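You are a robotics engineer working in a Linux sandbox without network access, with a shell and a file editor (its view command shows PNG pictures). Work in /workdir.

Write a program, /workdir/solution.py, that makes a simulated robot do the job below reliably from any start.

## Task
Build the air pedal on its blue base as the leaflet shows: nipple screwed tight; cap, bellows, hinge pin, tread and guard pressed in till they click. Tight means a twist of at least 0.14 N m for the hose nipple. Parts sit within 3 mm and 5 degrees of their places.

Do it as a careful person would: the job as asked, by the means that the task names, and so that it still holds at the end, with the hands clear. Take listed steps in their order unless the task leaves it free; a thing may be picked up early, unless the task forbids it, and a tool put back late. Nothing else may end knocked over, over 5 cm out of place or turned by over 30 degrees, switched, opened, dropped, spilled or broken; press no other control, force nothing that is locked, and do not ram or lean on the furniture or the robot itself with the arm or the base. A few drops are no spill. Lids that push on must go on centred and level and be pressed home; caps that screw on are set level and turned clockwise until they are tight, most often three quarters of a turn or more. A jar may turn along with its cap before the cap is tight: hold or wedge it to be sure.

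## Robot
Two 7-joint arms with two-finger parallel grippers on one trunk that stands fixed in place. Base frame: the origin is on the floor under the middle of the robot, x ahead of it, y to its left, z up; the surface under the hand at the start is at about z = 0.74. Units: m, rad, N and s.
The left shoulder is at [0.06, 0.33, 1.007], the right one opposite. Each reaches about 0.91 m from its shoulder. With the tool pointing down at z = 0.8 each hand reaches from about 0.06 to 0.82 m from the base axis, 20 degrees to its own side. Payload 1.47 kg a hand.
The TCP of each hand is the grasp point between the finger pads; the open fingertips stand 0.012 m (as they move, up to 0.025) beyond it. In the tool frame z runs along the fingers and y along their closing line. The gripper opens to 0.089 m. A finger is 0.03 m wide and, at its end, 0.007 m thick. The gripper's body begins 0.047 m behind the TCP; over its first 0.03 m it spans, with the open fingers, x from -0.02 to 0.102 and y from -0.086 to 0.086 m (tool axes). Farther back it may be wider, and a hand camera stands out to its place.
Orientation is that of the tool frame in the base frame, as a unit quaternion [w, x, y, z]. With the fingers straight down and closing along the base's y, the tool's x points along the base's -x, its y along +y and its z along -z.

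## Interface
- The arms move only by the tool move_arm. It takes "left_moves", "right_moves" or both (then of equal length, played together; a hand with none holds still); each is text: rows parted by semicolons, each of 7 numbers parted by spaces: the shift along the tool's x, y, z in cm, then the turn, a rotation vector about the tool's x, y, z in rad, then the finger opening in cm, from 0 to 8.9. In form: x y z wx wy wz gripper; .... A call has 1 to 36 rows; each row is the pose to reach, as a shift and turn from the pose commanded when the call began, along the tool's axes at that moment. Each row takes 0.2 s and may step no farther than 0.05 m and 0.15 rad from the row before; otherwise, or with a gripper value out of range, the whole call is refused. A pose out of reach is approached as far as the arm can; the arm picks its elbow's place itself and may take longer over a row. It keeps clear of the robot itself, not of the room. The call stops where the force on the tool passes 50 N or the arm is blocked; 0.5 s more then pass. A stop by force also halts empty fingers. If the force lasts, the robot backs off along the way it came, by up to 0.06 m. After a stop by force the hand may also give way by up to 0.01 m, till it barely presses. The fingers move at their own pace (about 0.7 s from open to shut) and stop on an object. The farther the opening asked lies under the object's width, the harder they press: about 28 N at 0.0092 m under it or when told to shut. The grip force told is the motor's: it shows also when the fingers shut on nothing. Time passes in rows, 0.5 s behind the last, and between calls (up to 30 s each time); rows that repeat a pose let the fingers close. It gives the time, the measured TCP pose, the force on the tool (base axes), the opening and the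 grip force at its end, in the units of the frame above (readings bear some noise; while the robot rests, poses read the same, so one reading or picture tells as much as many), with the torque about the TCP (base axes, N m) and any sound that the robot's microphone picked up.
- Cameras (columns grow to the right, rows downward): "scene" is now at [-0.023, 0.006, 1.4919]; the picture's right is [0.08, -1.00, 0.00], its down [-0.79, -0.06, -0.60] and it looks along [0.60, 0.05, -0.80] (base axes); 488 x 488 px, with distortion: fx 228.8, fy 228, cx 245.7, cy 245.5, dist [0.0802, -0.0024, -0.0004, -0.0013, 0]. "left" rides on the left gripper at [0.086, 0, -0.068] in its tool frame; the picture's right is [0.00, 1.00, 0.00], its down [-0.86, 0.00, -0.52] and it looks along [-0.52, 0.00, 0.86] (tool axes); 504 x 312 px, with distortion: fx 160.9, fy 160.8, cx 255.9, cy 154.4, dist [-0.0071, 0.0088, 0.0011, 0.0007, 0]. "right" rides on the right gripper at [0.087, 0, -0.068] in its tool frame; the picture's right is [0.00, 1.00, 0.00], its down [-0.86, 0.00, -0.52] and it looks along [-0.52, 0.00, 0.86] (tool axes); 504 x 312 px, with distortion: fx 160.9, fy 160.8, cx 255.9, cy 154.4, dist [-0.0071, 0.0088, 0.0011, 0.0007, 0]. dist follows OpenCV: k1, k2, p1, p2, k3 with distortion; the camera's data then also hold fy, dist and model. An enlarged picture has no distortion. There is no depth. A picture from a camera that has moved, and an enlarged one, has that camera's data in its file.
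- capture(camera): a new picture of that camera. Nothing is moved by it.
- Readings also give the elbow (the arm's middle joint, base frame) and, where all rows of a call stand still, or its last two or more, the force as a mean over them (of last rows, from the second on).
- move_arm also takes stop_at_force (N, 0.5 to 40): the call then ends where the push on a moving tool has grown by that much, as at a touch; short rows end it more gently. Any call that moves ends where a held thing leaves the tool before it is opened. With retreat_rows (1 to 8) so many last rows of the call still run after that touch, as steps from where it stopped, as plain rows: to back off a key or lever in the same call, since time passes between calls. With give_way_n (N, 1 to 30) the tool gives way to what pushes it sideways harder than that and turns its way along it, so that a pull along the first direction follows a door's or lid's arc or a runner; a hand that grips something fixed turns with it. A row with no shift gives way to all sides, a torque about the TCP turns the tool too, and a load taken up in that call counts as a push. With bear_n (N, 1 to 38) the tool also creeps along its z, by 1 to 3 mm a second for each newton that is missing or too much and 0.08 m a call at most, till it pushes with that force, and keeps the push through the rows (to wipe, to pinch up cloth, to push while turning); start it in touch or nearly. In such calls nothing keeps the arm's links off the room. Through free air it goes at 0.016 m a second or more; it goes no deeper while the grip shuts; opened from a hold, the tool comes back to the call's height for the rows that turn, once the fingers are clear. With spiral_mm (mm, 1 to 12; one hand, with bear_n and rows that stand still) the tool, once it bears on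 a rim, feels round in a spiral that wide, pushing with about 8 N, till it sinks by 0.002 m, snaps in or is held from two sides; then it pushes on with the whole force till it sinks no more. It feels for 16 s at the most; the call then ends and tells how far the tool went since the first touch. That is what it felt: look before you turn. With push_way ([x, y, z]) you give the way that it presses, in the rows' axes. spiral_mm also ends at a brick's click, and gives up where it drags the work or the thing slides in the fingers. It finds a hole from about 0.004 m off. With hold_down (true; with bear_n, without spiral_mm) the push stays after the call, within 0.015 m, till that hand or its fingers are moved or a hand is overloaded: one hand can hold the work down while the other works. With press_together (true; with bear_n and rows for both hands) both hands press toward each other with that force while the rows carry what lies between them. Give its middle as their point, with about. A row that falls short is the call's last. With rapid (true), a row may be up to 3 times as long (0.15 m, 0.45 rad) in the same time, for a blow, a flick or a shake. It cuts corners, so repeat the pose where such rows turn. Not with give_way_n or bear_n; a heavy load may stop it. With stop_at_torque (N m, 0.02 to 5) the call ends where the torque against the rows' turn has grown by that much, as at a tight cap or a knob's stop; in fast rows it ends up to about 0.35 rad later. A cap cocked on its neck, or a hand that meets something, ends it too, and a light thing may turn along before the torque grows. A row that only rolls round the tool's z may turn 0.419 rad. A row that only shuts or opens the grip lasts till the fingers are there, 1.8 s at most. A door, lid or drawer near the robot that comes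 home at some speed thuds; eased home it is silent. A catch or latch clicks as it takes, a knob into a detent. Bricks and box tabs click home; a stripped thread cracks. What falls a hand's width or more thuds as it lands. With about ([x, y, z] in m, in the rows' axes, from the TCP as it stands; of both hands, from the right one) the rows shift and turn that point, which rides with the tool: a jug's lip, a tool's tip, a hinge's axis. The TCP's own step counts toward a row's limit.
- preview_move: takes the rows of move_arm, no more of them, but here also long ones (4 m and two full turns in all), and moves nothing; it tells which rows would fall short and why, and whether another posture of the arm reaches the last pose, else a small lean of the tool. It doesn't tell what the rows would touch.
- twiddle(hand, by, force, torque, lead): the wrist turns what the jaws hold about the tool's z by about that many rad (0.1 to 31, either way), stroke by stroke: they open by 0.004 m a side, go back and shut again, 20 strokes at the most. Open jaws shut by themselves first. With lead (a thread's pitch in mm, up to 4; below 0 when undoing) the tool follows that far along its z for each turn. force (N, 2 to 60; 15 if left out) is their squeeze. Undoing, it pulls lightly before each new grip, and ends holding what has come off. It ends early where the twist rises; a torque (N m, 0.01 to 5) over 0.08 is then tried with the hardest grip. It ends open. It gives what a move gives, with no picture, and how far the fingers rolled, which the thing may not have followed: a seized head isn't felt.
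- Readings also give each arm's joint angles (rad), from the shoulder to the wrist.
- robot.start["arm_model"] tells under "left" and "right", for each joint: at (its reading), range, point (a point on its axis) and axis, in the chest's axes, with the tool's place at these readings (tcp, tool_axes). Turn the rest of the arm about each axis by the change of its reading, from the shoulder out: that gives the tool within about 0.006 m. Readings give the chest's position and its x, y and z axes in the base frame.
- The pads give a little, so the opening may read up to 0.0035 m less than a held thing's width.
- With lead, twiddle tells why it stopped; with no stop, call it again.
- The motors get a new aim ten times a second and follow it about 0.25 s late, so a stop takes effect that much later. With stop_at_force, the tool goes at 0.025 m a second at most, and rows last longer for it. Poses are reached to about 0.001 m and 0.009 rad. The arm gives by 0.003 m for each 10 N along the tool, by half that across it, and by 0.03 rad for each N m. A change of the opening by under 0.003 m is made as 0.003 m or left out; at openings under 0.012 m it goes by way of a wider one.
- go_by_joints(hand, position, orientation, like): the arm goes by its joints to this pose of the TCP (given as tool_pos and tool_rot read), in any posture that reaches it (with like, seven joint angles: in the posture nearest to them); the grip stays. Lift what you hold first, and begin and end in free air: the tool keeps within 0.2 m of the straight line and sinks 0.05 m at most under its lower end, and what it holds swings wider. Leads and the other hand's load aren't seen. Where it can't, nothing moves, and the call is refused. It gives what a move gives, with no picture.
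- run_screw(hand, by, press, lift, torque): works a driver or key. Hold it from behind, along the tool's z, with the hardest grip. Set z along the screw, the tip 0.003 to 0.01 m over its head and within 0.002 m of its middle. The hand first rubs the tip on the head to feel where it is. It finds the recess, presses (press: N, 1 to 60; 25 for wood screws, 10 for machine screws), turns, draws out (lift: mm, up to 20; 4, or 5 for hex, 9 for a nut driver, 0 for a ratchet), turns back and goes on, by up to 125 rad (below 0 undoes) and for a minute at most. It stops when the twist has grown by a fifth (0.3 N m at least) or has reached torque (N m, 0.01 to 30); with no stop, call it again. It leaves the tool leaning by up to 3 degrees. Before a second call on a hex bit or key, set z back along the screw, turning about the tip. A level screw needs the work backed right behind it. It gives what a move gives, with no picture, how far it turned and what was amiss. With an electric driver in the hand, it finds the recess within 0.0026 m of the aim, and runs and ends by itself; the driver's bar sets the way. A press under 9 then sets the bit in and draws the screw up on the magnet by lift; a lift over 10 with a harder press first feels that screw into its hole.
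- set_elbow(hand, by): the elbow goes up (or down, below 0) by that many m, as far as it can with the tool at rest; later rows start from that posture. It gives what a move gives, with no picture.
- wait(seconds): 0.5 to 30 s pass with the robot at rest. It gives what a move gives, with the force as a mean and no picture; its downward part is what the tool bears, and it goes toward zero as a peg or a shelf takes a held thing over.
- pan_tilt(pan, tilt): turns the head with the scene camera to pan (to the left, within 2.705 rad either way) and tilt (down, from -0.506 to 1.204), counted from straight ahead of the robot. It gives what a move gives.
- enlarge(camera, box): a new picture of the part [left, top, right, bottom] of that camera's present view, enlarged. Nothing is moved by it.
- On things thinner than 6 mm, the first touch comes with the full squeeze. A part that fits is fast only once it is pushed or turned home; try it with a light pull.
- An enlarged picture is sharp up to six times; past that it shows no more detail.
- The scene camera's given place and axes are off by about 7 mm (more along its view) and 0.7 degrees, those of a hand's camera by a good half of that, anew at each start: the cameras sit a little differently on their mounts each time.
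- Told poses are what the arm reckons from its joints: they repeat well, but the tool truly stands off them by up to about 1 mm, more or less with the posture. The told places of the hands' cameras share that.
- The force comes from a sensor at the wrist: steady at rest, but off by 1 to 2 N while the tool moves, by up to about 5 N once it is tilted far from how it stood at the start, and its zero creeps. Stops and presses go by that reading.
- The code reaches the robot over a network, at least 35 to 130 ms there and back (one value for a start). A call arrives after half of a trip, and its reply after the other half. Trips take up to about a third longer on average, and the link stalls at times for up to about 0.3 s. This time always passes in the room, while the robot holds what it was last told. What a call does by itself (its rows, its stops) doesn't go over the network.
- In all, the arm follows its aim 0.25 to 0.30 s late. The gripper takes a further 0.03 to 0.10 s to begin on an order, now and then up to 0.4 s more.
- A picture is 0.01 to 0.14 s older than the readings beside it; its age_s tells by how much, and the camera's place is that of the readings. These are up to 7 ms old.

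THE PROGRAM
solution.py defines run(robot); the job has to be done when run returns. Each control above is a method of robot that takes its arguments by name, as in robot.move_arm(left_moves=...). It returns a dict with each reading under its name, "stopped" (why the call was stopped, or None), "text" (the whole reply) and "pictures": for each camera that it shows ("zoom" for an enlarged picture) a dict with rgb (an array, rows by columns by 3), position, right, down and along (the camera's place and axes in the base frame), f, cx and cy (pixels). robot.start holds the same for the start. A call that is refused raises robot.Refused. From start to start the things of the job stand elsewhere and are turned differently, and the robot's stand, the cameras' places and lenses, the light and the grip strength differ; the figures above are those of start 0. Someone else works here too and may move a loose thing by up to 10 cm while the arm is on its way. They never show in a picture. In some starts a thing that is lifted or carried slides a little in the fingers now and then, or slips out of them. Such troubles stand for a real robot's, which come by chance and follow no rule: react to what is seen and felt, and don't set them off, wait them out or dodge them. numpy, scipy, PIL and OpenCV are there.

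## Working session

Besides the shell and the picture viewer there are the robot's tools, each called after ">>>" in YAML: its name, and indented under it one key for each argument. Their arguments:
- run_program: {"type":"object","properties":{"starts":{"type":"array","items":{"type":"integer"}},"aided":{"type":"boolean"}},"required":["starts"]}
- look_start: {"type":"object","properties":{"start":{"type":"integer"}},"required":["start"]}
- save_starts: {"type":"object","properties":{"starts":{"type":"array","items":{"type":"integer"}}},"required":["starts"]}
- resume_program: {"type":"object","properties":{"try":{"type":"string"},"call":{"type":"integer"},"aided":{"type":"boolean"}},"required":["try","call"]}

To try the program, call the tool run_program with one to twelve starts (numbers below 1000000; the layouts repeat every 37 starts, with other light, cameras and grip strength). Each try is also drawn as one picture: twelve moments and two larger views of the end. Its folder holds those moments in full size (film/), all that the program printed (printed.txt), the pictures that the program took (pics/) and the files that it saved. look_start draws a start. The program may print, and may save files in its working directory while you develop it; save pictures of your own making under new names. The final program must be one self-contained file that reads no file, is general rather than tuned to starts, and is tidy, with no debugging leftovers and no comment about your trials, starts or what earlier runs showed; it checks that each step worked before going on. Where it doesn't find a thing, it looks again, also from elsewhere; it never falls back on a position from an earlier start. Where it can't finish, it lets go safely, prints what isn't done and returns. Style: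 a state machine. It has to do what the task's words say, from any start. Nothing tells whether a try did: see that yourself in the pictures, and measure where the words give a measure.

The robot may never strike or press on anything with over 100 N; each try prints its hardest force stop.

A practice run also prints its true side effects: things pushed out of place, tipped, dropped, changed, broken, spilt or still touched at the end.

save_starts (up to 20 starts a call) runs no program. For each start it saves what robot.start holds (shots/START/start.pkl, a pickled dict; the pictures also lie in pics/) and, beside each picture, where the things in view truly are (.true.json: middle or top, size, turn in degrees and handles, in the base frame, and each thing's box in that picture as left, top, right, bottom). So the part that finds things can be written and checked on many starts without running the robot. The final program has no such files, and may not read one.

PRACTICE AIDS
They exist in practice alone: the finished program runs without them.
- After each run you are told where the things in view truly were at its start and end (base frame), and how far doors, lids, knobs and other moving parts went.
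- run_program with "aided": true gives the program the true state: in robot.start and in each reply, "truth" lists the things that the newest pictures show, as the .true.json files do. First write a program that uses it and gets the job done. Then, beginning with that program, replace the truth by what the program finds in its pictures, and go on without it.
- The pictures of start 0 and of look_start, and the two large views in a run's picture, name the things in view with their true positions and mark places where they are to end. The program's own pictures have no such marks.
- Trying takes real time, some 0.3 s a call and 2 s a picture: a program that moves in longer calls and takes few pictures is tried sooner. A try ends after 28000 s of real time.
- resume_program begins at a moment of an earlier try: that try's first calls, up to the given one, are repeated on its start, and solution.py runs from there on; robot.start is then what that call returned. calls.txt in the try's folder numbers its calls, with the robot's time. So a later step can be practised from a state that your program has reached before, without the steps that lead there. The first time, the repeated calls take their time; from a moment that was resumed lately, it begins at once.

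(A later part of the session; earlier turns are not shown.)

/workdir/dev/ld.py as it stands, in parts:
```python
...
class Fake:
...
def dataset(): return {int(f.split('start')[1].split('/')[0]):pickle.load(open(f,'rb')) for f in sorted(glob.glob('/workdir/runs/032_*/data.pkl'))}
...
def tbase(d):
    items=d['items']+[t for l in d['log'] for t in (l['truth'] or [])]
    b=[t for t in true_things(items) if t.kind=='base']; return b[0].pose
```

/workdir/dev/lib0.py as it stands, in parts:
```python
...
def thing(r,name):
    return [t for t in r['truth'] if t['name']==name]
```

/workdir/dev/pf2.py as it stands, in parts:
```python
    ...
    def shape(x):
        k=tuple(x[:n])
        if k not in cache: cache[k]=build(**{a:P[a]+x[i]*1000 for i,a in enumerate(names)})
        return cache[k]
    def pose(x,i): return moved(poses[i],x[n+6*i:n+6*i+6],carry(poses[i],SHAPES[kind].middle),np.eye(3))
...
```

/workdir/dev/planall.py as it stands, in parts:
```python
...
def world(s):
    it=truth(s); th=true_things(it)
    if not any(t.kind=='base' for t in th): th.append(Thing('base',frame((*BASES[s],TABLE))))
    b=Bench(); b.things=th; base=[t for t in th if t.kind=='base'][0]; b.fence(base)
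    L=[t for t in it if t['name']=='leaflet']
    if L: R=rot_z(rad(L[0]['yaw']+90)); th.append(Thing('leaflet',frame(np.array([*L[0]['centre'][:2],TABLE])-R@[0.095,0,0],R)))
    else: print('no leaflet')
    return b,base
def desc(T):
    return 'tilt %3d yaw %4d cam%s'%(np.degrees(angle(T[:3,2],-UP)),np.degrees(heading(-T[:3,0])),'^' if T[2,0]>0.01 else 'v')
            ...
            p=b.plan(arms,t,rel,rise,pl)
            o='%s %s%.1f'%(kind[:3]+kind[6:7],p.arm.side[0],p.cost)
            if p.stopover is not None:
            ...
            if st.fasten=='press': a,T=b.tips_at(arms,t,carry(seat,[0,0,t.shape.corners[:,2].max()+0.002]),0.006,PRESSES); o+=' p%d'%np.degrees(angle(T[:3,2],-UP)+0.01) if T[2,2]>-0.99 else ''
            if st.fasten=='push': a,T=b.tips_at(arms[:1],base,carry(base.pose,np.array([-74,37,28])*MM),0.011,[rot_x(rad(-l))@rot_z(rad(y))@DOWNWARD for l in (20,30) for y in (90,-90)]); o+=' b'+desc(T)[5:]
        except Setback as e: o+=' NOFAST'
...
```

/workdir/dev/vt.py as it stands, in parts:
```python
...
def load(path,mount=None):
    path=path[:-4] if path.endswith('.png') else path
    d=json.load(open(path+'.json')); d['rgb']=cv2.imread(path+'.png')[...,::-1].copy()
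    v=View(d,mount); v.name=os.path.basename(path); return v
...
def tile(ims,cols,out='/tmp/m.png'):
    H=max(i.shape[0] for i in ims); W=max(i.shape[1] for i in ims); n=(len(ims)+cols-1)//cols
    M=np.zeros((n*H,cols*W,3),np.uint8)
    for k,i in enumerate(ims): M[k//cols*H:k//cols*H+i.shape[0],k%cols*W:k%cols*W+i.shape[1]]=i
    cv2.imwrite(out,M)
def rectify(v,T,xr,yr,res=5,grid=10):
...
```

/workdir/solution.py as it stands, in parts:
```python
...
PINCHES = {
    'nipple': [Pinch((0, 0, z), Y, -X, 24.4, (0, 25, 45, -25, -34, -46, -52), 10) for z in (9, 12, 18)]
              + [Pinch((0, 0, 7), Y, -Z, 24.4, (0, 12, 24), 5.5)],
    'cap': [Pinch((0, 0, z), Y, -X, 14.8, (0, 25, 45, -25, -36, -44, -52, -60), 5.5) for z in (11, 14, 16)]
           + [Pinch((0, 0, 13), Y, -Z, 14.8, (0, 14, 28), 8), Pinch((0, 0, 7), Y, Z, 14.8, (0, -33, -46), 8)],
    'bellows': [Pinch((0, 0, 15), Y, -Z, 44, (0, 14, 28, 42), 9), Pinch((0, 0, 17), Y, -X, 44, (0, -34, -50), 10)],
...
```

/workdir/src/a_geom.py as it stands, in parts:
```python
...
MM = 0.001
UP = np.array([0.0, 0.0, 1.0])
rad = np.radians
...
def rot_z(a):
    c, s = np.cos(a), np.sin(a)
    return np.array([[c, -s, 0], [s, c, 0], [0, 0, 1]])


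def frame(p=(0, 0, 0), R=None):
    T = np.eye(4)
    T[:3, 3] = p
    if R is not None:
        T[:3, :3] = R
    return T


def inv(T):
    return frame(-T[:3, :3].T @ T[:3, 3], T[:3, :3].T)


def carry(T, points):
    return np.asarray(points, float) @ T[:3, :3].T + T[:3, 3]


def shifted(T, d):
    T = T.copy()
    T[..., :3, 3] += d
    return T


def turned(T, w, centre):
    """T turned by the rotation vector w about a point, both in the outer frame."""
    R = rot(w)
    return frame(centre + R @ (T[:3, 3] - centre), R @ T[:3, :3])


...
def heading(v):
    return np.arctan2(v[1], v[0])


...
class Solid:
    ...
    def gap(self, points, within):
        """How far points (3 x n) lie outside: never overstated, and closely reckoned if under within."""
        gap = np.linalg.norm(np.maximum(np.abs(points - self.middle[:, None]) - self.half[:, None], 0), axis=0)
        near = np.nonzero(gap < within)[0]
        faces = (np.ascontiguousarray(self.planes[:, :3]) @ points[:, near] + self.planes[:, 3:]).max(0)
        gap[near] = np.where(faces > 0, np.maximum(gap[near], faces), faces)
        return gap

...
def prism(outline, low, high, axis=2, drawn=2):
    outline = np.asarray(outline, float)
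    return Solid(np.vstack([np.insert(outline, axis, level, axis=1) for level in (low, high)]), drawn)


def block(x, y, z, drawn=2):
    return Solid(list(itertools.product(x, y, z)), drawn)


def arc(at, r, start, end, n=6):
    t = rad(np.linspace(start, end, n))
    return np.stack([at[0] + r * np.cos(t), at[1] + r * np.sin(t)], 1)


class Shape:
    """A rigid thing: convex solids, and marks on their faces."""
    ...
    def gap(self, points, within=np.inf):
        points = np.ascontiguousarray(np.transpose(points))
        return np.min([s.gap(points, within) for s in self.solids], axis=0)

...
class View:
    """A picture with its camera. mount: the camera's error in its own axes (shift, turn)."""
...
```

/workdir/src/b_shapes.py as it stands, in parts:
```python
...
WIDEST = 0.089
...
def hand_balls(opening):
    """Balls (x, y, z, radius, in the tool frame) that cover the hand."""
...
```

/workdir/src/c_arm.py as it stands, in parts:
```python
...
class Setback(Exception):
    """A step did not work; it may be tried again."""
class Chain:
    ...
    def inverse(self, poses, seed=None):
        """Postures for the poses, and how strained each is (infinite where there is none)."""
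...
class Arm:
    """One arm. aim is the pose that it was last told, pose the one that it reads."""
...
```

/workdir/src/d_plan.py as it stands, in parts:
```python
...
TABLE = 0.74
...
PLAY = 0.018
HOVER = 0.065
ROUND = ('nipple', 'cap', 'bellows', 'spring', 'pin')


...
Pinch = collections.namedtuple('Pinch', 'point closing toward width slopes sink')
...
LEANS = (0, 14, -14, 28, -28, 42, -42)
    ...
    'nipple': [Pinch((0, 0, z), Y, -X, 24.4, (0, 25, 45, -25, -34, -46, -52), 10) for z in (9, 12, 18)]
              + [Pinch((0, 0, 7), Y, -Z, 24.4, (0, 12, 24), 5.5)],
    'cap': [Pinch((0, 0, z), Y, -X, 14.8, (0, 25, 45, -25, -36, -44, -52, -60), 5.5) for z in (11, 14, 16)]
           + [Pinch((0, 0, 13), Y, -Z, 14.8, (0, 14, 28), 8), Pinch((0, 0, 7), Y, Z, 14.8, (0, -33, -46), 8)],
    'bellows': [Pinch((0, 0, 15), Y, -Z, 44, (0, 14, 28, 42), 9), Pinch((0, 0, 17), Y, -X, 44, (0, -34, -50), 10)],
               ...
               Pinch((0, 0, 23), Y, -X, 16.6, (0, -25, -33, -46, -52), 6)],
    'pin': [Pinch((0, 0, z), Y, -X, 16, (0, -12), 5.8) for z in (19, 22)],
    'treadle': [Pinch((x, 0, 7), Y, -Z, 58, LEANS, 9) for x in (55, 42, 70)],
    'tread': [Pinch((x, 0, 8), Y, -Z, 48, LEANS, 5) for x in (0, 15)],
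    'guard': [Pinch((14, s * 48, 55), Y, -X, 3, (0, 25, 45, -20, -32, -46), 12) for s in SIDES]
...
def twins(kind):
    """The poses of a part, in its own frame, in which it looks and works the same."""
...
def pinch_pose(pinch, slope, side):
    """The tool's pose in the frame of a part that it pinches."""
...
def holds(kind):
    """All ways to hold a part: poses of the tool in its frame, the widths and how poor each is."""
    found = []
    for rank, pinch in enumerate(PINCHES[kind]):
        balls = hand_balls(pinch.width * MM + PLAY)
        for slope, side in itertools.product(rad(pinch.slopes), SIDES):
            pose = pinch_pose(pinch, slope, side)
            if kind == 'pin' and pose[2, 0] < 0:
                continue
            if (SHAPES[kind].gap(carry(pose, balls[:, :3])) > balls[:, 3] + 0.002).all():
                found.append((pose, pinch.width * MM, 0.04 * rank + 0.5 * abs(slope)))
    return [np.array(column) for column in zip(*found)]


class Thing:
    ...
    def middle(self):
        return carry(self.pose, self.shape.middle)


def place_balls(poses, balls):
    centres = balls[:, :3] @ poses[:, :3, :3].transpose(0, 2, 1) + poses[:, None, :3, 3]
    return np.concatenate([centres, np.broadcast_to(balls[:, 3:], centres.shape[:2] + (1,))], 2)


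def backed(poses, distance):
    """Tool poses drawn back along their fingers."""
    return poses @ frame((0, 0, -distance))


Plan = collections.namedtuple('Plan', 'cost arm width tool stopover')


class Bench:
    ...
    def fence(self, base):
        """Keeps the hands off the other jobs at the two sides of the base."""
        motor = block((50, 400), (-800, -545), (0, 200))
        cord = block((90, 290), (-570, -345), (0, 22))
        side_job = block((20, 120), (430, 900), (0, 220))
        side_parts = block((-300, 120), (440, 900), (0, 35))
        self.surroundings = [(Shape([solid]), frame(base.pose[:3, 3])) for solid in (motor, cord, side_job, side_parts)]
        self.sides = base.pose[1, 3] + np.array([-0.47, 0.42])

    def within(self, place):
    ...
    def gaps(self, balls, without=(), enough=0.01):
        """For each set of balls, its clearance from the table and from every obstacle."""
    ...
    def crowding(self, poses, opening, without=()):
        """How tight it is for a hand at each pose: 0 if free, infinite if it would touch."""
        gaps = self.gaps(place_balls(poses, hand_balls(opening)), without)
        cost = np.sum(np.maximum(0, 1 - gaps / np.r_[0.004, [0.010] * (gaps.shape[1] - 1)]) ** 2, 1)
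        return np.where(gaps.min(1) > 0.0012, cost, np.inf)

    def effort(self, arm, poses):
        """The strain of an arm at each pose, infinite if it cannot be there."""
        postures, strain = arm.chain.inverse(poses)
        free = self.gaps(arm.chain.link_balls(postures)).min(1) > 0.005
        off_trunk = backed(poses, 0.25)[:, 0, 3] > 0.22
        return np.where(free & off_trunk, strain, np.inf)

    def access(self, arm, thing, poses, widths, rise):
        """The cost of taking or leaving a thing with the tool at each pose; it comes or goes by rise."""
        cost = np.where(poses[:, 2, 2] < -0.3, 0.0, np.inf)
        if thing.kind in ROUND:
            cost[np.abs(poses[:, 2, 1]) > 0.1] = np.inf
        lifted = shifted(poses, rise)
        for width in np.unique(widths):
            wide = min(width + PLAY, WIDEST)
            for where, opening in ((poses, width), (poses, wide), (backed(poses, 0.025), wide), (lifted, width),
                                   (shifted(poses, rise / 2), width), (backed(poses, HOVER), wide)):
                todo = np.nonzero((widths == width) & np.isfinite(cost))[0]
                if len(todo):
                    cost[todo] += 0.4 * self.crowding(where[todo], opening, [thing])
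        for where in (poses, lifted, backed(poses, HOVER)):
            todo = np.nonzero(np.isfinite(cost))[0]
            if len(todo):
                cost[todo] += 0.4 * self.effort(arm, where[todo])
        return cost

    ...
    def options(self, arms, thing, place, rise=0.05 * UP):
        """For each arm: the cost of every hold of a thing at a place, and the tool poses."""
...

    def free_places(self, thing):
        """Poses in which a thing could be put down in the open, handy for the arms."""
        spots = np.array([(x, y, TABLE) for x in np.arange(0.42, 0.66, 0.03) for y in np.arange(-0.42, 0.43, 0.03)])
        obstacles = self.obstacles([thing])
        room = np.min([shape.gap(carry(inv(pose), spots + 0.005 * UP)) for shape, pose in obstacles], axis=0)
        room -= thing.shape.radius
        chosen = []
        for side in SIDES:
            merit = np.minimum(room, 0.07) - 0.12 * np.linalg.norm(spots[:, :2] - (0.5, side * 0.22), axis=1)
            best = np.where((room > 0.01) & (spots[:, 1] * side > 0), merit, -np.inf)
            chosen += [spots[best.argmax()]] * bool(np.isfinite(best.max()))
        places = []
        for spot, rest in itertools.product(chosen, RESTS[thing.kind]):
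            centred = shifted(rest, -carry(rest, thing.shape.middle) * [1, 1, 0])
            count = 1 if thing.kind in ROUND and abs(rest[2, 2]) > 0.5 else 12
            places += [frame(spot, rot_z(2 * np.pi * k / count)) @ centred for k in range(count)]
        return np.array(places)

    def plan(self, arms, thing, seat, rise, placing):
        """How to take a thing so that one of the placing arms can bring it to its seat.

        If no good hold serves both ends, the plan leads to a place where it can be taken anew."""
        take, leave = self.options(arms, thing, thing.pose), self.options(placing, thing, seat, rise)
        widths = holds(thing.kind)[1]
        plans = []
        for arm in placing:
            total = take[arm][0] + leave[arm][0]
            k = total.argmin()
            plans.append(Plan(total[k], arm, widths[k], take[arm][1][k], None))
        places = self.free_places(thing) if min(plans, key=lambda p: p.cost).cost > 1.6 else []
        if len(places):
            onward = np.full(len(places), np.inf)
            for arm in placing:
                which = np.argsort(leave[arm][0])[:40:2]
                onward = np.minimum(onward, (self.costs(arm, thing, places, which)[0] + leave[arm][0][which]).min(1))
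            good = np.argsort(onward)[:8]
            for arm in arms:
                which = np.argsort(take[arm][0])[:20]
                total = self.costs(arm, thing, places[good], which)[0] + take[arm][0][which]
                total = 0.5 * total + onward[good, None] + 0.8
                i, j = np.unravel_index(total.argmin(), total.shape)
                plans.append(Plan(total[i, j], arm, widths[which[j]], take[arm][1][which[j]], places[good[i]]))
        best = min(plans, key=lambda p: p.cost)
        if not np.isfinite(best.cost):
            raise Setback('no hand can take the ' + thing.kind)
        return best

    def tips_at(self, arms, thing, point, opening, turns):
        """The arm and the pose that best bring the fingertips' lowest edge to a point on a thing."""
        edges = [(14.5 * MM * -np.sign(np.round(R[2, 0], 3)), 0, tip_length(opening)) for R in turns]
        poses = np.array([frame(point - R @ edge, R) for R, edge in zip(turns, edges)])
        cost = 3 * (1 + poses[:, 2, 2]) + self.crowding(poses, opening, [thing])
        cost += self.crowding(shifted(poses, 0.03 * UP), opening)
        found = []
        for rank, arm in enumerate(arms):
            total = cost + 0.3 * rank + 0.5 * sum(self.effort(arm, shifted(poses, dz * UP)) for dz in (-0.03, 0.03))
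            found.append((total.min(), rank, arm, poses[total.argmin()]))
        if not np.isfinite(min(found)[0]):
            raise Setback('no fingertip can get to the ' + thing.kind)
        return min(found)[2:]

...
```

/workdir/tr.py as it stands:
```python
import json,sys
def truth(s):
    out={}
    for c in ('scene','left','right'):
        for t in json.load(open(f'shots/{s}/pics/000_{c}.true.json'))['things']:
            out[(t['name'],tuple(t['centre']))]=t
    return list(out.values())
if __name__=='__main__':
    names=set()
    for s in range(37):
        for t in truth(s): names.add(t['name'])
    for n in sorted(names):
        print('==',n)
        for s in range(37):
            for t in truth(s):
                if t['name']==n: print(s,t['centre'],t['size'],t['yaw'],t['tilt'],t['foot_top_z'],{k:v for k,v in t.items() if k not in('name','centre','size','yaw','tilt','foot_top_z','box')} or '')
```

```bash
cd /workdir; cat > /tmp/a.py <<'E'
import sys
sys.argv=sys.argv[:1]
exec(open('/workdir/dev/planall.py').read())
import io,contextlib
def probe(s,kind):
    r=Fake(s); arms=[Arm(r,'left'),Arm(r,'right')]
    with contextlib.redirect_stdout(io.StringIO()): b,base=world(s)
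    for st in STEPS:
        t=[t for t in b.all(st.kind) if not t.fitted][0]; seat=base.pose@st.seat
        if st.kind==kind: break
        t.pose=seat; t.fitted=True
    rel=shifted(seat,-st.way*(st.hang+1)*MM); rise=-st.way*max(0.04,(st.clear+6)*MM)
    take=b.options(arms,t,t.pose); leave=b.options(arms,t,rel,rise)
    near=sorted([(round(o.shape.gap(carry(inv(o.pose),carry(t.pose,t.shape.corners))).min()*1000),o.kind) for o in b.things if o is not t])[:3]
    print(s,kind,t.middle,'base',base.pose[:2,3],'z',t.pose[:3,2],near,'take',[(np.isfinite(take[a][0]).sum(),take[a][0].min().round(2)) for a in arms],'leave',[(np.isfinite(leave[a][0]).sum(),leave[a][0].min().round(2)) for a in arms])
for s in (3,10,12,16,18,19,33,36): probe(s,'nipple')
for s in (1,34): probe(s,'cap')
for s in (2,3,15,16,17,23,25,26,36): probe(s,'guard')
for s in (21,30): probe(s,'tread')
E
python3 /tmp/a.py | sed 's/np.int64//g;s/np.float64//g'
```

```text
3 nipple [ 0.788 -0.101  0.752] base [0.644 0.1  ] z [ 0.0349 -0.9994  0.    ] [(41, 'board'), (123, 'pin'), (152, 'base')] take [((0), (inf)), ((0), (inf))] leave [((19), (0.15)), ((15), (0.29))]
10 nipple [ 0.677 -0.253  0.752] base [ 0.694 -0.05 ] z [0.1736 0.9848 0.    ] [(15, 'board'), (37, 'pin'), (60, 'spring')] take [((0), (inf)), ((0), (inf))] leave [((14), (0.29)), ((16), (0.22))]
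12 nipple [ 0.746 -0.201  0.752] base [0.644 0.   ] z [-0.848   0.5299  0.    ] [(0, 'board'), (81, 'cap'), (81, 'pin')] take [((0), (inf)), ((0), (inf))] leave [((17), (0.16)), ((17), (0.17))]
16 nipple [ 0.773 -0.179  0.752] base [0.644 0.05 ] z [-0.6428 -0.766   0.    ] [(4, 'board'), (82, 'pin'), (171, 'base')] take [((0), (inf)), ((0), (inf))] leave [((17), (0.15)), ((17), (0.22))]
18 nipple [0.84  0.095 0.752] base [0.694 0.05 ] z [0.1219 0.9925 0.    ] [(47, 'base'), (60, 'treadle'), (181, 'pin')] take [((0), (inf)), ((0), (inf))] leave [((16), (0.22)), ((15), (0.29))]
19 nipple [ 0.52  -0.002  0.752] base [0.644 0.05 ] z [-0.0872  0.9962  0.    ] [(13, 'base'), (54, 'cap'), (89, 'spring')] take [((0), (inf)), ((0), (inf))] leave [((17), (0.15)), ((17), (0.22))]
33 nipple [ 0.681 -0.142  0.761] base [0.594 0.05 ] z [-0.8746  0.4848  0.    ] [(0, 'board'), (40, 'pin'), (123, 'base')] take [((0), (inf)), ((0), (inf))] leave [((19), (0.11)), ((17), (0.16))]
36 nipple [ 0.725 -0.273  0.752] base [0.594 0.05 ] z [ 0.8988 -0.4384  0.    ] [(3, 'board'), (82, 'pin'), (99, 'spring')] take [((0), (inf)), ((0), (inf))] leave [((19), (0.11)), ((17), (0.16))]
1 cap [ 0.662 -0.303  0.747] base [0.594 0.05 ] z [0.6561 0.7547 0.    ] [(67, 'board'), (153, 'pin'), (223, 'spring')] take [((0), (inf)), ((0), (inf))] leave [((22), (0.22)), ((20), (0.28))]
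34 cap [ 0.7   -0.319  0.747] base [0.594 0.   ] z [ 0.788  -0.6157  0.    ] [(93, 'board'), (175, 'pin'), (218, 'spring')] take [((0), (inf)), ((0), (inf))] leave [((22), (0.28)), ((22), (0.28))]
2 guard [0.84  0.204 0.765] base [ 0.694 -0.05 ] z [ 0.6947 -0.7193  0.    ] [(157, 'base'), (166, 'rest'), (188, 'nipple')] take [((4), (0.11)), ((0), (inf))] leave [((14), (0.37)), ((18), (0.19))]
3 guard [0.769 0.434 0.765] base [0.644 0.1  ] z [0.9816 0.1908 0.    ] [(92, 'rest'), (219, 'base'), (252, 'treadle')] take [((2), (0.11)), ((0), (inf))] leave [((20), (0.06)), ((14), (0.19))]
15 guard [0.706 0.288 0.765] base [ 0.594 -0.05 ] z [0.0175 0.9998 0.    ] [(69, 'rest'), (231, 'base'), (263, 'treadle')] take [((9), (0.02)), ((0), (inf))] leave [((20), (0.07)), ((20), (0.06))]
16 guard [0.75  0.242 0.765] base [0.644 0.05 ] z [ 0.9903 -0.1392  0.    ] [(69, 'rest'), (90, 'base'), (121, 'treadle')] take [((6), (0.11)), ((0), (inf))] leave [((20), (0.06)), ((18), (0.19))]
17 guard [0.698 0.369 0.765] base [0.594 0.05 ] z [-0.1045  0.9945  0.    ] [(124, 'rest'), (207, 'base'), (239, 'treadle')] take [((13), (0.0)), ((0), (inf))] leave [((20), (0.06)), ((20), (0.08))]
23 guard [0.746 0.24  0.765] base [ 0.594 -0.05 ] z [0.6157 0.788  0.    ] [(145, 'rest'), (195, 'base'), (225, 'nipple')] take [((12), (0.02)), ((0), (inf))] leave [((20), (0.07)), ((20), (0.06))]
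25 guard [0.793 0.269 0.765] base [0.644 0.   ] z [0.4695 0.8829 0.    ] [(87, 'rest'), (185, 'base'), (211, 'nipple')] take [((10), (0.12)), ((0), (inf))] leave [((20), (0.12)), ((20), (0.12))]
26 guard [0.765 0.261 0.765] base [ 0.594 -0.05 ] z [-0.1219  0.9925  0.    ] [(212, 'base'), (245, 'treadle'), (250, 'nipple')] take [((12), (0.02)), ((0), (inf))] leave [((20), (0.07)), ((20), (0.06))]
36 guard [0.851 0.293 0.765] base [0.594 0.05 ] z [ 0.809  -0.5878  0.    ] [(148, 'rest'), (218, 'base'), (243, 'nipple')] take [((4), (0.11)), ((0), (inf))] leave [((20), (0.06)), ((20), (0.08))]
21 tread [0.801  0.064  0.7458] base [ 0.594 -0.1  ] z [0. 0. 1.] [(33, 'leaflet'), (122, 'guard'), (138, 'base')] take [((0), (inf)), ((0), (inf))] leave [((28), (0.26)), ((28), (0.27))]
30 tread [ 0.792  -0.003   0.7458] base [ 0.644 -0.05 ] z [0. 0. 1.] [(25, 'base'), (36, 'nipple'), (46, 'cap')] take [((0), (inf)), ((0), (inf))] leave [((28), (0.26)), ((28), (0.27))]
```

```bash
cd /workdir; cat > /tmp/a.py <<'E'
exec(open('/workdir/dev/ld.py').read())
D=dataset(); M=pickle.load(open('dev/mounts.pkl','rb')); ims=[]
for s in (3701,3736,3712,3710):
    d=D[s]; v=View(d['log'][2]['data'],M[s]['scene']); B=tbase(d)
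    ims.append(rectify(v,frame(B[:3,3],rot_z(-np.pi/2)),(100,650),(-200,330),1.2,50))
tile(ims,2)
E
python3 /tmp/a.py
```

```text
(no output)
```

View /tmp/m.png

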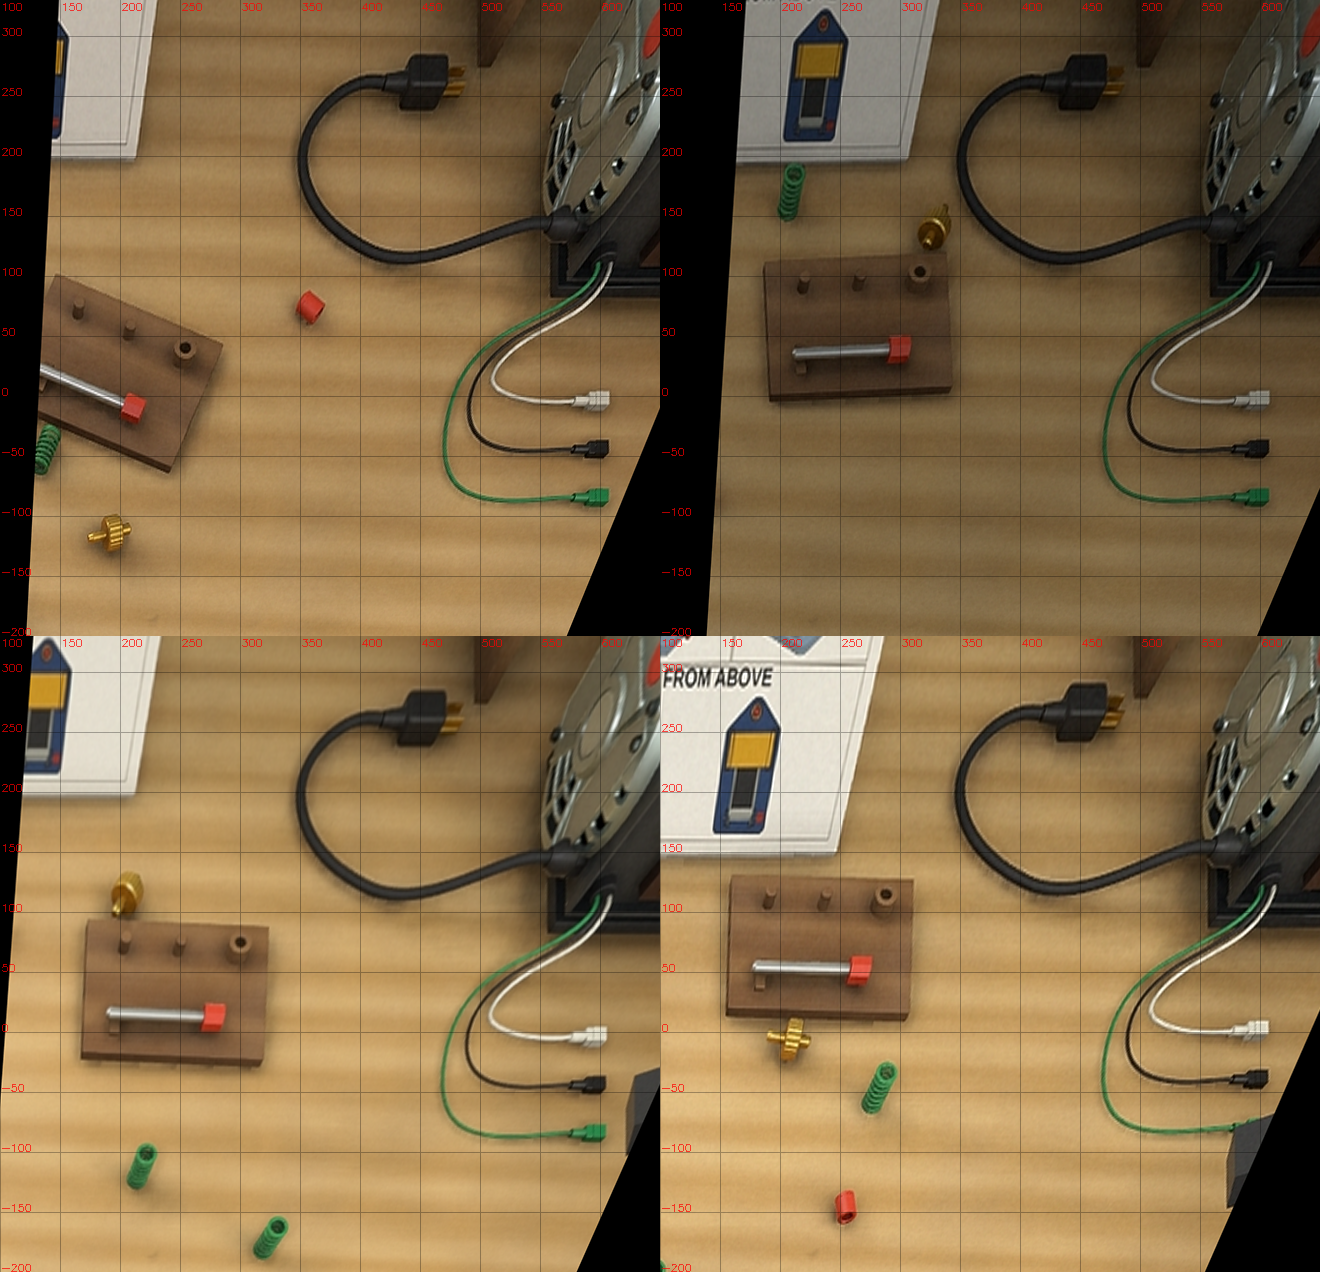

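```bash
cd /workdir; python3 - <<'E'
s=open('src/d_plan.py').read()
def rep(a,b):
    global s
    assert s.count(a)==1,(s.count(a),a)
    s=s.replace(a,b)
rep("""              + [Pinch((0, 0, 7), Y, -Z, 24.4, (0, 12, 24), 5.5)],""",
"""              + [Pinch((0, 0, 7), Y, -Z, 24.4, (0, 12, 24), 5.5), Pinch((0, 0, 8.5), Z, -X, 35, LEANS, 6)]
              + [Pinch((0, 0, z), Y, -X, 24.4, (0, 25, -25), 1.9) for z in (6, -4, 16)],""")
rep("""Pinch((0, 0, 7), Y, Z, 14.8, (0, -33, -46), 8)],""","""Pinch((0, 0, 7), Y, Z, 14.8, (0, -33, -46), 8),
              Pinch((0, 0, 9.5), Z, -X, 19, LEANS, 5)],""")
rep("""    'pin': [Pinch((0, 0, z), Y, -X, 16, (0, -12), 5.8) for z in (19, 22)],""",
"""    'pin': [Pinch((0, 0, z), Y, -X, 16, (0, -12), 5.8) for z in (19, 22)]
           + [Pinch((0, 0, 8), Y, -X, 16, (0, 25, -25, 42, -42), 5.5)],""")
rep('''    """All ways to hold a part: poses of the tool in its frame, the widths and how poor each is."""''',
'''    """All ways to hold a part: poses of the tool in its frame, the widths, how poor each is, the points."""''')
rep("""            if kind == 'pin' and pose[2, 0] < 0:
                continue
""","""            if kind == 'pin' and pinch.point[2] > 15 and pose[2, 0] < 0:
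                continue
""")
rep("""found.append((pose, pinch.width * MM, 0.04 * rank + 0.5 * abs(slope)))""",
"""fault = 0.04 * rank + 0.5 * abs(slope) + 1.2 * (pinch.sink < 3)
                found.append((pose, pinch.width * MM, fault, np.multiply(pinch.point, MM)))""")
rep("""Plan = collections.namedtuple('Plan', 'cost arm width tool stopover')
""","""def spread_for(width, skew=0.0):
    \"\"\"How wide the fingers open to come down over a part that lies askew to them.\"\"\"
    return min(width / np.cos(skew) + 0.022 * np.tan(abs(skew)) + PLAY, WIDEST)


# tool is where the hand takes the part. hold is that pose in the part's frame once the fingers have squared it.
Plan = collections.namedtuple('Plan', 'cost arm width skew tool hold stopover')
""")
rep("""        cord = block((90, 290), (-570, -345), (0, 22))
""","""        cord = prism(np.vstack([arc((190, -425), 85, 0, 180, 9), [(120, -570), (275, -570)]]), 0, 13)
        plug = block((232, 288), (-490, -385), (0, 26))
""")
rep("""        self.surroundings = [(Shape([solid]), frame(base.pose[:3, 3])) for solid in (motor, cord, side_job, side_parts)]
""","""        self.surroundings = [(Shape([solid]), frame(base.pose[:3, 3]))
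                             for solid in (motor, cord, plug, side_job, side_parts)]
""")
a=s.index("    def access("); b=s.index("    def free_places(")
s=s[:a]+'''    def access(self, arm, thing, poses, widths, rise, skew=0.0):
        """The cost of taking or leaving a thing with the tool at each pose; it comes or goes by rise."""
        cost = np.where(poses[:, 2, 2] < -0.3, 0.0, np.inf)
        if thing.kind in ROUND:
            cost[np.abs(poses[:, 2, 1]) > 0.1] = np.inf
        lifted = shifted(poses, rise)
        for width in np.unique(widths):
            wide = spread_for(width, skew)
            for where, opening, without in (
                    (poses, width, [thing]), (poses, wide, [] if skew else [thing]), (lifted, width, [thing]),
                    (backed(poses, 0.025), wide, [thing]), (shifted(poses, rise / 2), width, [thing]),
                    (backed(poses, HOVER), wide, [thing])):
                todo = np.nonzero((widths == width) & np.isfinite(cost))[0]
                if len(todo):
                    cost[todo] += 0.4 * self.crowding(where[todo], opening, without)
        for where in (poses, lifted, backed(poses, HOVER)):
            todo = np.nonzero(np.isfinite(cost))[0]
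            if len(todo):
                cost[todo] += 0.4 * self.effort(arm, where[todo])
        return cost

    def costs(self, arm, thing, places, which, rise=LIFT * UP, skew=0.0):
        """For a thing at each of the places and each chosen hold: the least cost, that tool pose, that hold."""
        poses, widths, _, points = holds(thing.kind)
        alike = twins(thing.kind)[None]
        grips = np.broadcast_to(alike @ poses[which, None], (len(places), len(which)) + alike.shape[1:])
        tools = places[:, None, None] @ grips
        if skew:
            pivots = places[:, None, None] @ alike @ np.array([frame(point) for point in points[which]])[:, None]
            tools = shifted(frame(R=rot_z(skew)) @ shifted(tools, -pivots[..., :3, 3]), pivots[..., :3, 3])
        widths = np.broadcast_to(widths[which][None, :, None], tools.shape[:3])
        cost = self.access(arm, thing, tools.reshape(-1, 4, 4), widths.ravel(), rise, skew).reshape(tools.shape[:3])
        best = cost.argmin(2)[..., None, None, None]
        return cost.min(2), np.take_along_axis(tools, best, 2)[:, :, 0], np.take_along_axis(grips, best, 2)[:, :, 0]

    def options(self, arms, thing, place, rise=LIFT * UP, skew=0.0):
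        """For each arm: the cost of every hold of a thing at a place, the tool poses and the holds."""
        faults = holds(thing.kind)[2]
        found = {}
        for arm in arms:
            cost, tools, grips = self.costs(arm, thing, place[None], np.arange(len(faults)), rise, skew)
            found[arm] = cost[0] + faults / 2, tools[0], grips[0]
        return found

'''+s[b:]
a=s.index("    def plan("); b=s.index("    def tips_at(")
s=s[:a]+'''    def plan(self, arms, thing, seat, rise, placing):
        """How to take a thing so that one of the placing arms can bring it to its seat.

        If no good hold serves both ends, the plan leads to a place where it can be taken anew."""
        leave, widths = self.options(placing, thing, seat, rise), holds(thing.kind)[1]
        plans, places, onward = [], None, None
        for skew in rad([0, 25, -25]):
            take = self.options(arms, thing, thing.pose, skew=skew)
            for arm in placing:
                total = take[arm][0] + leave[arm][0] + 2 * abs(skew)
                k = total.argmin()
                plans.append(Plan(total[k], arm, widths[k], skew, take[arm][1][k], take[arm][2][k], None))
            if not skew and min(plan.cost for plan in plans) < 1.6:
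                break
            if places is None:
                places, onward = self.stopovers(thing, leave)
            for arm in arms:
                which = [k for k in np.argsort(take[arm][0])[:16] if np.isfinite(take[arm][0][k])]
                if which and len(places):
                    total = 0.5 * (self.costs(arm, thing, places, which)[0] + take[arm][0][which])
                    total += onward[:, None] + 0.8 + 2 * abs(skew)
                    i, j = np.unravel_index(total.argmin(), total.shape)
                    k = which[j]
                    plans.append(Plan(total[i, j], arm, widths[k], skew, take[arm][1][k], take[arm][2][k], places[i]))
            if not skew and min(plan.cost for plan in plans) < 2.4:
                break
        best = min(plans, key=lambda plan: plan.cost)
        if not np.isfinite(best.cost):
            raise Setback('no hand can take the ' + thing.kind)
        return best

    def stopovers(self, thing, leave):
        """Free places from which a thing can go on to its seat, and the cost of that."""
        places = self.free_places(thing)
        onward = np.full(len(places), np.inf)
        for arm, (cost, _, _) in leave.items():
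            which = [k for k in np.argsort(cost)[:32:2] if np.isfinite(cost[k])]
            if which and len(places):
                onward = np.minimum(onward, (self.costs(arm, thing, places, which)[0] + cost[which]).min(1))
        good = onward < min(onward.min(initial=np.inf) + 1.0, 1e3)
        return places[good], onward[good]

'''+s[b:]
rep("HOVER = 0.065\n","HOVER = 0.065\nLIFT = 0.05\n")
rep("        return np.array(places)\n","        return np.array(places).reshape(-1, 4, 4)\n")
open('src/d_plan.py','w').write(s)
s=open('dev/planall.py').read()
s=s.replace("    else: print('no leaflet')","""    else:
        far=[carry(t.pose,t.shape.corners) for t in th]; far=np.vstack(far); far=far[np.abs(far[:,1]-base.pose[1,3])<0.22]
        th.append(Thing('leaflet',frame((max(base.pose[0,3]+0.175,far[:,0].max()+0.008),base.pose[1,3],TABLE))))""")
s=s.replace("o='%s %s%.1f'%(kind[:3]+kind[6:7],p.arm.side[0],p.cost)","o='%s %s%.1f'%(kind[:3]+kind[6:7],p.arm.side[0],p.cost)+('K' if p.skew else '')+('w%d'%(p.width*1000) if kind in('nipple','cap') and p.width*1000 not in (24.4,14.8) and abs(p.width-0.0244)>1e-4 and abs(p.width-0.0148)>1e-4 else '')")
s=s.replace("if st.fasten=='push':","if 0:")
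open('dev/planall.py','w').write(s)
E
export OMP_NUM_THREADS=1; (python3 dev/planall.py 3 10 12 16 18 19 33 36 1 34 > /tmp/p1 2>&1 & python3 dev/planall.py 2 15 17 23 25 26 21 30 >/tmp/p2 2>&1; wait); cat /tmp/p1 /tmp/p2
```

```text
3 13s nip r1.4w35>l0.7 sl150/12|cap r1.1 p15|bels l0.0|spr r0.3|spr l0.7|tree l0.0|pin r0.5|tre l0.3|gua l1.3>l0.6
10 17s nip r1.4w35>r0.7 sr110/36|cap r1.6w19>l0.9 p30|bels l0.2 p15|spr r0.3|spr r1.1|tree l0.9>r0.0|pin r0.5|tre l0.7 p15|gua l0.7 p30
12 18s nip r1.7>l0.7 sl130/24|cap r1.7w19>r1.0 p15|bels l0.0|spr r0.3|spr l0.7|tree l0.0|pin r0.5|tre l0.7|gua l0.6 p15
16 24s nip r1.8>r0.8 sl130/12|cap l1.8w19>r1.0 p15|bels l0.3|spr l0.3|spr l0.7|tree r0.1|pin r0.5|tre l0.3|gua l1.3>l0.6
18 18s nip l1.3w35>l0.7 sl120/36|cap r1.7w19>l0.9 p30|bels l0.0|spr r0.4|spr l0.7|tree l0.0|pin r0.8|tre l0.3|gua l0.8 p15
19 18s nip l1.4w35>l0.8 sl130/12|cap l1.1 p15|bels l0.0|spr r0.3|spr l0.7|tree l0.0|pin r0.5|tre l0.4|gua l0.7
33 15s nip r1.6w35>l0.8 sl150/0|cap l1.2|bels l0.0|spr r0.4|spr l0.7|tree l0.2|pin r0.5|tre r0.5|gua l1.5
36 16s nip r1.8>l0.7 sl150/0|cap r1.1|bels l0.0|spr r0.3|spr l0.7|tree l0.1|pin r0.5|tre l0.4|gua l1.3>l0.7
1 14s nip l0.9 sl150/0|cap r1.6w19>l0.9|bels l0.0|spr r1.4>l0.3|spr l1.0|tree l0.0|pin r0.5|tre l0.3|gua l1.3>l0.7
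34 11s nip l0.8 sl150/0|cap r1.9w19>l1.0|bels l0.1|spr l0.3|spr l0.7|tree l0.0|pin r0.5|tre l0.7|gua l1.0
2 10s nip r0.8 sr110/36|cap r1.1 p30|bels r0.0 p15|spr r0.3|spr l0.7|tree l0.2|pin r0.1|tre r0.3 p15|gua l1.3>l0.6 p30
15 19s nip r1.4w35>l0.8 sr150/0|cap r1.7w19>l0.9 p15|bels l0.0|spr r0.6|spr l0.7|tree l0.0|pin r0.5|tre l0.5|gua l1.2>l0.6
17 13s nip r0.8 sl150/0|cap l1.1|bels l0.0|spr l0.3|spr l0.7|tree l0.0|pin r0.5|tre l1.0|gua l1.3>l0.7
23 15s nip l0.8 sr150/0|cap r1.2 p15|bels l0.0|spr l0.3|spr r0.7|tree l0.0|pin r0.5|tre l0.7|gua l1.2>l0.6
25 28s nip r1.3w35>l0.7 sl130/24|cap r1.7w19>l1.0 p15|bels l0.1|spr l0.3|spr l0.7|tree l0.0|pin r0.1|tre l0.3|gua l1.3>l0.6 p15
26 19s nip r0.9 sr150/0|cap r1.7 p15|bels l0.0|spr l0.3|spr l0.7|tree l0.0|pin r0.5|tre l0.7|gua l1.2>l0.6
21 17s nip r0.8 sr150/0|cap r1.2 p15|bels l0.0|spr r0.3|spr r0.7|tree l0.0|pin r0.5|tread NONE|gua l0.2 p15
30 14s nip r0.8 sr130/12|cap r1.6w19>l0.9 p15|bels l0.0|spr l0.3|spr r0.7|tree l0.1|pin r0.0|tread NONE|gua l0.7 p15
```

```bash
cd /workdir; cat > /tmp/a.py <<'E'
import sys
sys.argv=sys.argv[:1]
exec(open('/workdir/dev/planall.py').read())
def probe(s,kind):
    r=Fake(s); arms=[Arm(r,'left'),Arm(r,'right')]
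    b,base=world(s)
    for st in STEPS:
        t=[t for t in b.all(st.kind) if not t.fitted][0]; seat=base.pose@st.seat
        if st.kind==kind: break
        t.pose=seat; t.fitted=True
    print(s,t.middle,'long axis',np.degrees(heading(t.pose[:3,0])),[(o.kind,o.middle[:2]) for o in b.things if not o.fitted],b.all('leaflet')[0].pose[:2,3])
    names=['table']+['sur']*5+[o.kind for o in b.things]
    for skew in rad([0,25,-25]):
      for sl in (-42,-28,-14,0,14,28,42):
        o=''
        for side in (1,-1):
            T=turned(t.pose@pinch_pose(PINCHES[kind][0],rad(sl),side),skew*UP,t.middle)
            g=np.min([b.gaps(place_balls(backed(T[None],d),hand_balls(spread_for(0.048,skew))))[0] for d in (0,0.025,HOVER)],0)
            o+=' | '+desc(T)+' %s %.0f '%(names[g.argmin()],g.min()*1000)+str([np.array([a.chain.inverse(P[None])[1][0] for P in (T,shifted(T,0.05*UP),backed(T,HOVER))]).round(1) for a in arms[:1 if s==21 else 2]]).replace('array','')
        if o.count('inf')<(6 if s==21 else 12): print(round(np.degrees(skew)),sl,o)
probe(21,'tread'); probe(30,'tread')
E
python3 /tmp/a.py
```

```text
21 [0.801  0.064  0.7458] long axis -135.0 [('tread', array([0.801, 0.064])), ('guard', array([0.658, 0.194])), ('board', array([ 0.621, -0.312])), ('base', array([ 0.594, -0.1  ])), ('rest', array([0.54 , 0.135])), ('leaflet', array([ 0.8425, -0.224 ]))] [ 0.746  -0.2257]
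-25 28  | tilt  28 yaw -160 cam^ leaflet -11 [([0.3, 0.3, 0. ])] | tilt  28 yaw   19 camv leaflet -11 [([0.3, 0.3, 0. ])]
-25 42  | tilt  42 yaw -160 cam^ leaflet -12 [([0., 0., 0.])] | tilt  42 yaw   20 camv leaflet -12 [([0., 0., 0.])]
30 [ 0.792  -0.003   0.7458] long axis -90.0 [('tread', array([ 0.792, -0.003])), ('guard', array([0.764, 0.215])), ('rest', array([0.59 , 0.185])), ('base', array([ 0.644, -0.05 ])), ('leaflet', array([ 0.9205, -0.05  ]))] [ 0.824 -0.05 ]
25 -42  | tilt  42 yaw  -65 camv leaflet -3 [([0.1, 0. , 0. ]), ([inf, inf, inf])] | tilt  42 yaw  115 cam^ leaflet -3 [([0.1, 0. , 0. ]), ([inf, inf, inf])]
25 -28  | tilt  28 yaw  -65 camv leaflet -4 [([inf, inf, 0.2]), ([inf, inf, inf])] | tilt  28 yaw  115 cam^ leaflet -4 [([inf, inf, 0.2]), ([inf, inf, inf])]
-25 28  | tilt  28 yaw -115 cam^ leaflet -4 [([inf, inf, inf]), ([inf, inf, 0.2])] | tilt  28 yaw   65 camv leaflet -4 [([inf, inf, inf]), ([inf, inf, 0.2])]
-25 42  | tilt  42 yaw -115 cam^ leaflet -3 [([inf, inf, inf]), ([0., 0., 0.])] | tilt  42 yaw   65 camv leaflet -3 [([inf, inf, inf]), ([0., 0., 0.])]
```

```bash
cd /workdir; sed -i "s/'tread': \[Pinch((x, 0, 8), Y, -Z, 48, LEANS, 5) for x in (0, 15)\],/'tread': [Pinch((x, 0, 8), Y, -Z, 48, LEANS + (52, -52), 5) for x in (0, 15, 28)],/; s/for skew in rad(\[0, 25, -25\]):/for skew in rad([0, 20, -20, 33, -33]):/; s/+ 1.2 \* (pinch.sink < 3)/+ 1.2 * (pinch.sink < 3) + 0.5 * (kind in ROUND) * pinch.closing[2]/" src/d_plan.py; grep -n "fault = " src/d_plan.py; python3 dev/planall.py 21 30
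```

```text
104:                fault = 0.04 * rank + 0.5 * abs(slope) + 1.2 * (pinch.sink < 3) + 0.5 * (kind in ROUND) * pinch.closing[2]
21 11s nip r0.8 sr150/0|cap r1.2 p15|bels l0.0|spr r0.3|spr r0.7|tree l0.0|pin r0.5|tre l2.6K|gua l0.2 p15
30 16s nip r0.8 sr130/12|cap r1.7>l0.9 p15|bels l0.0|spr l0.3|spr r0.7|tree l0.1|pin r0.0|tread NONE|gua l0.7 p15
```

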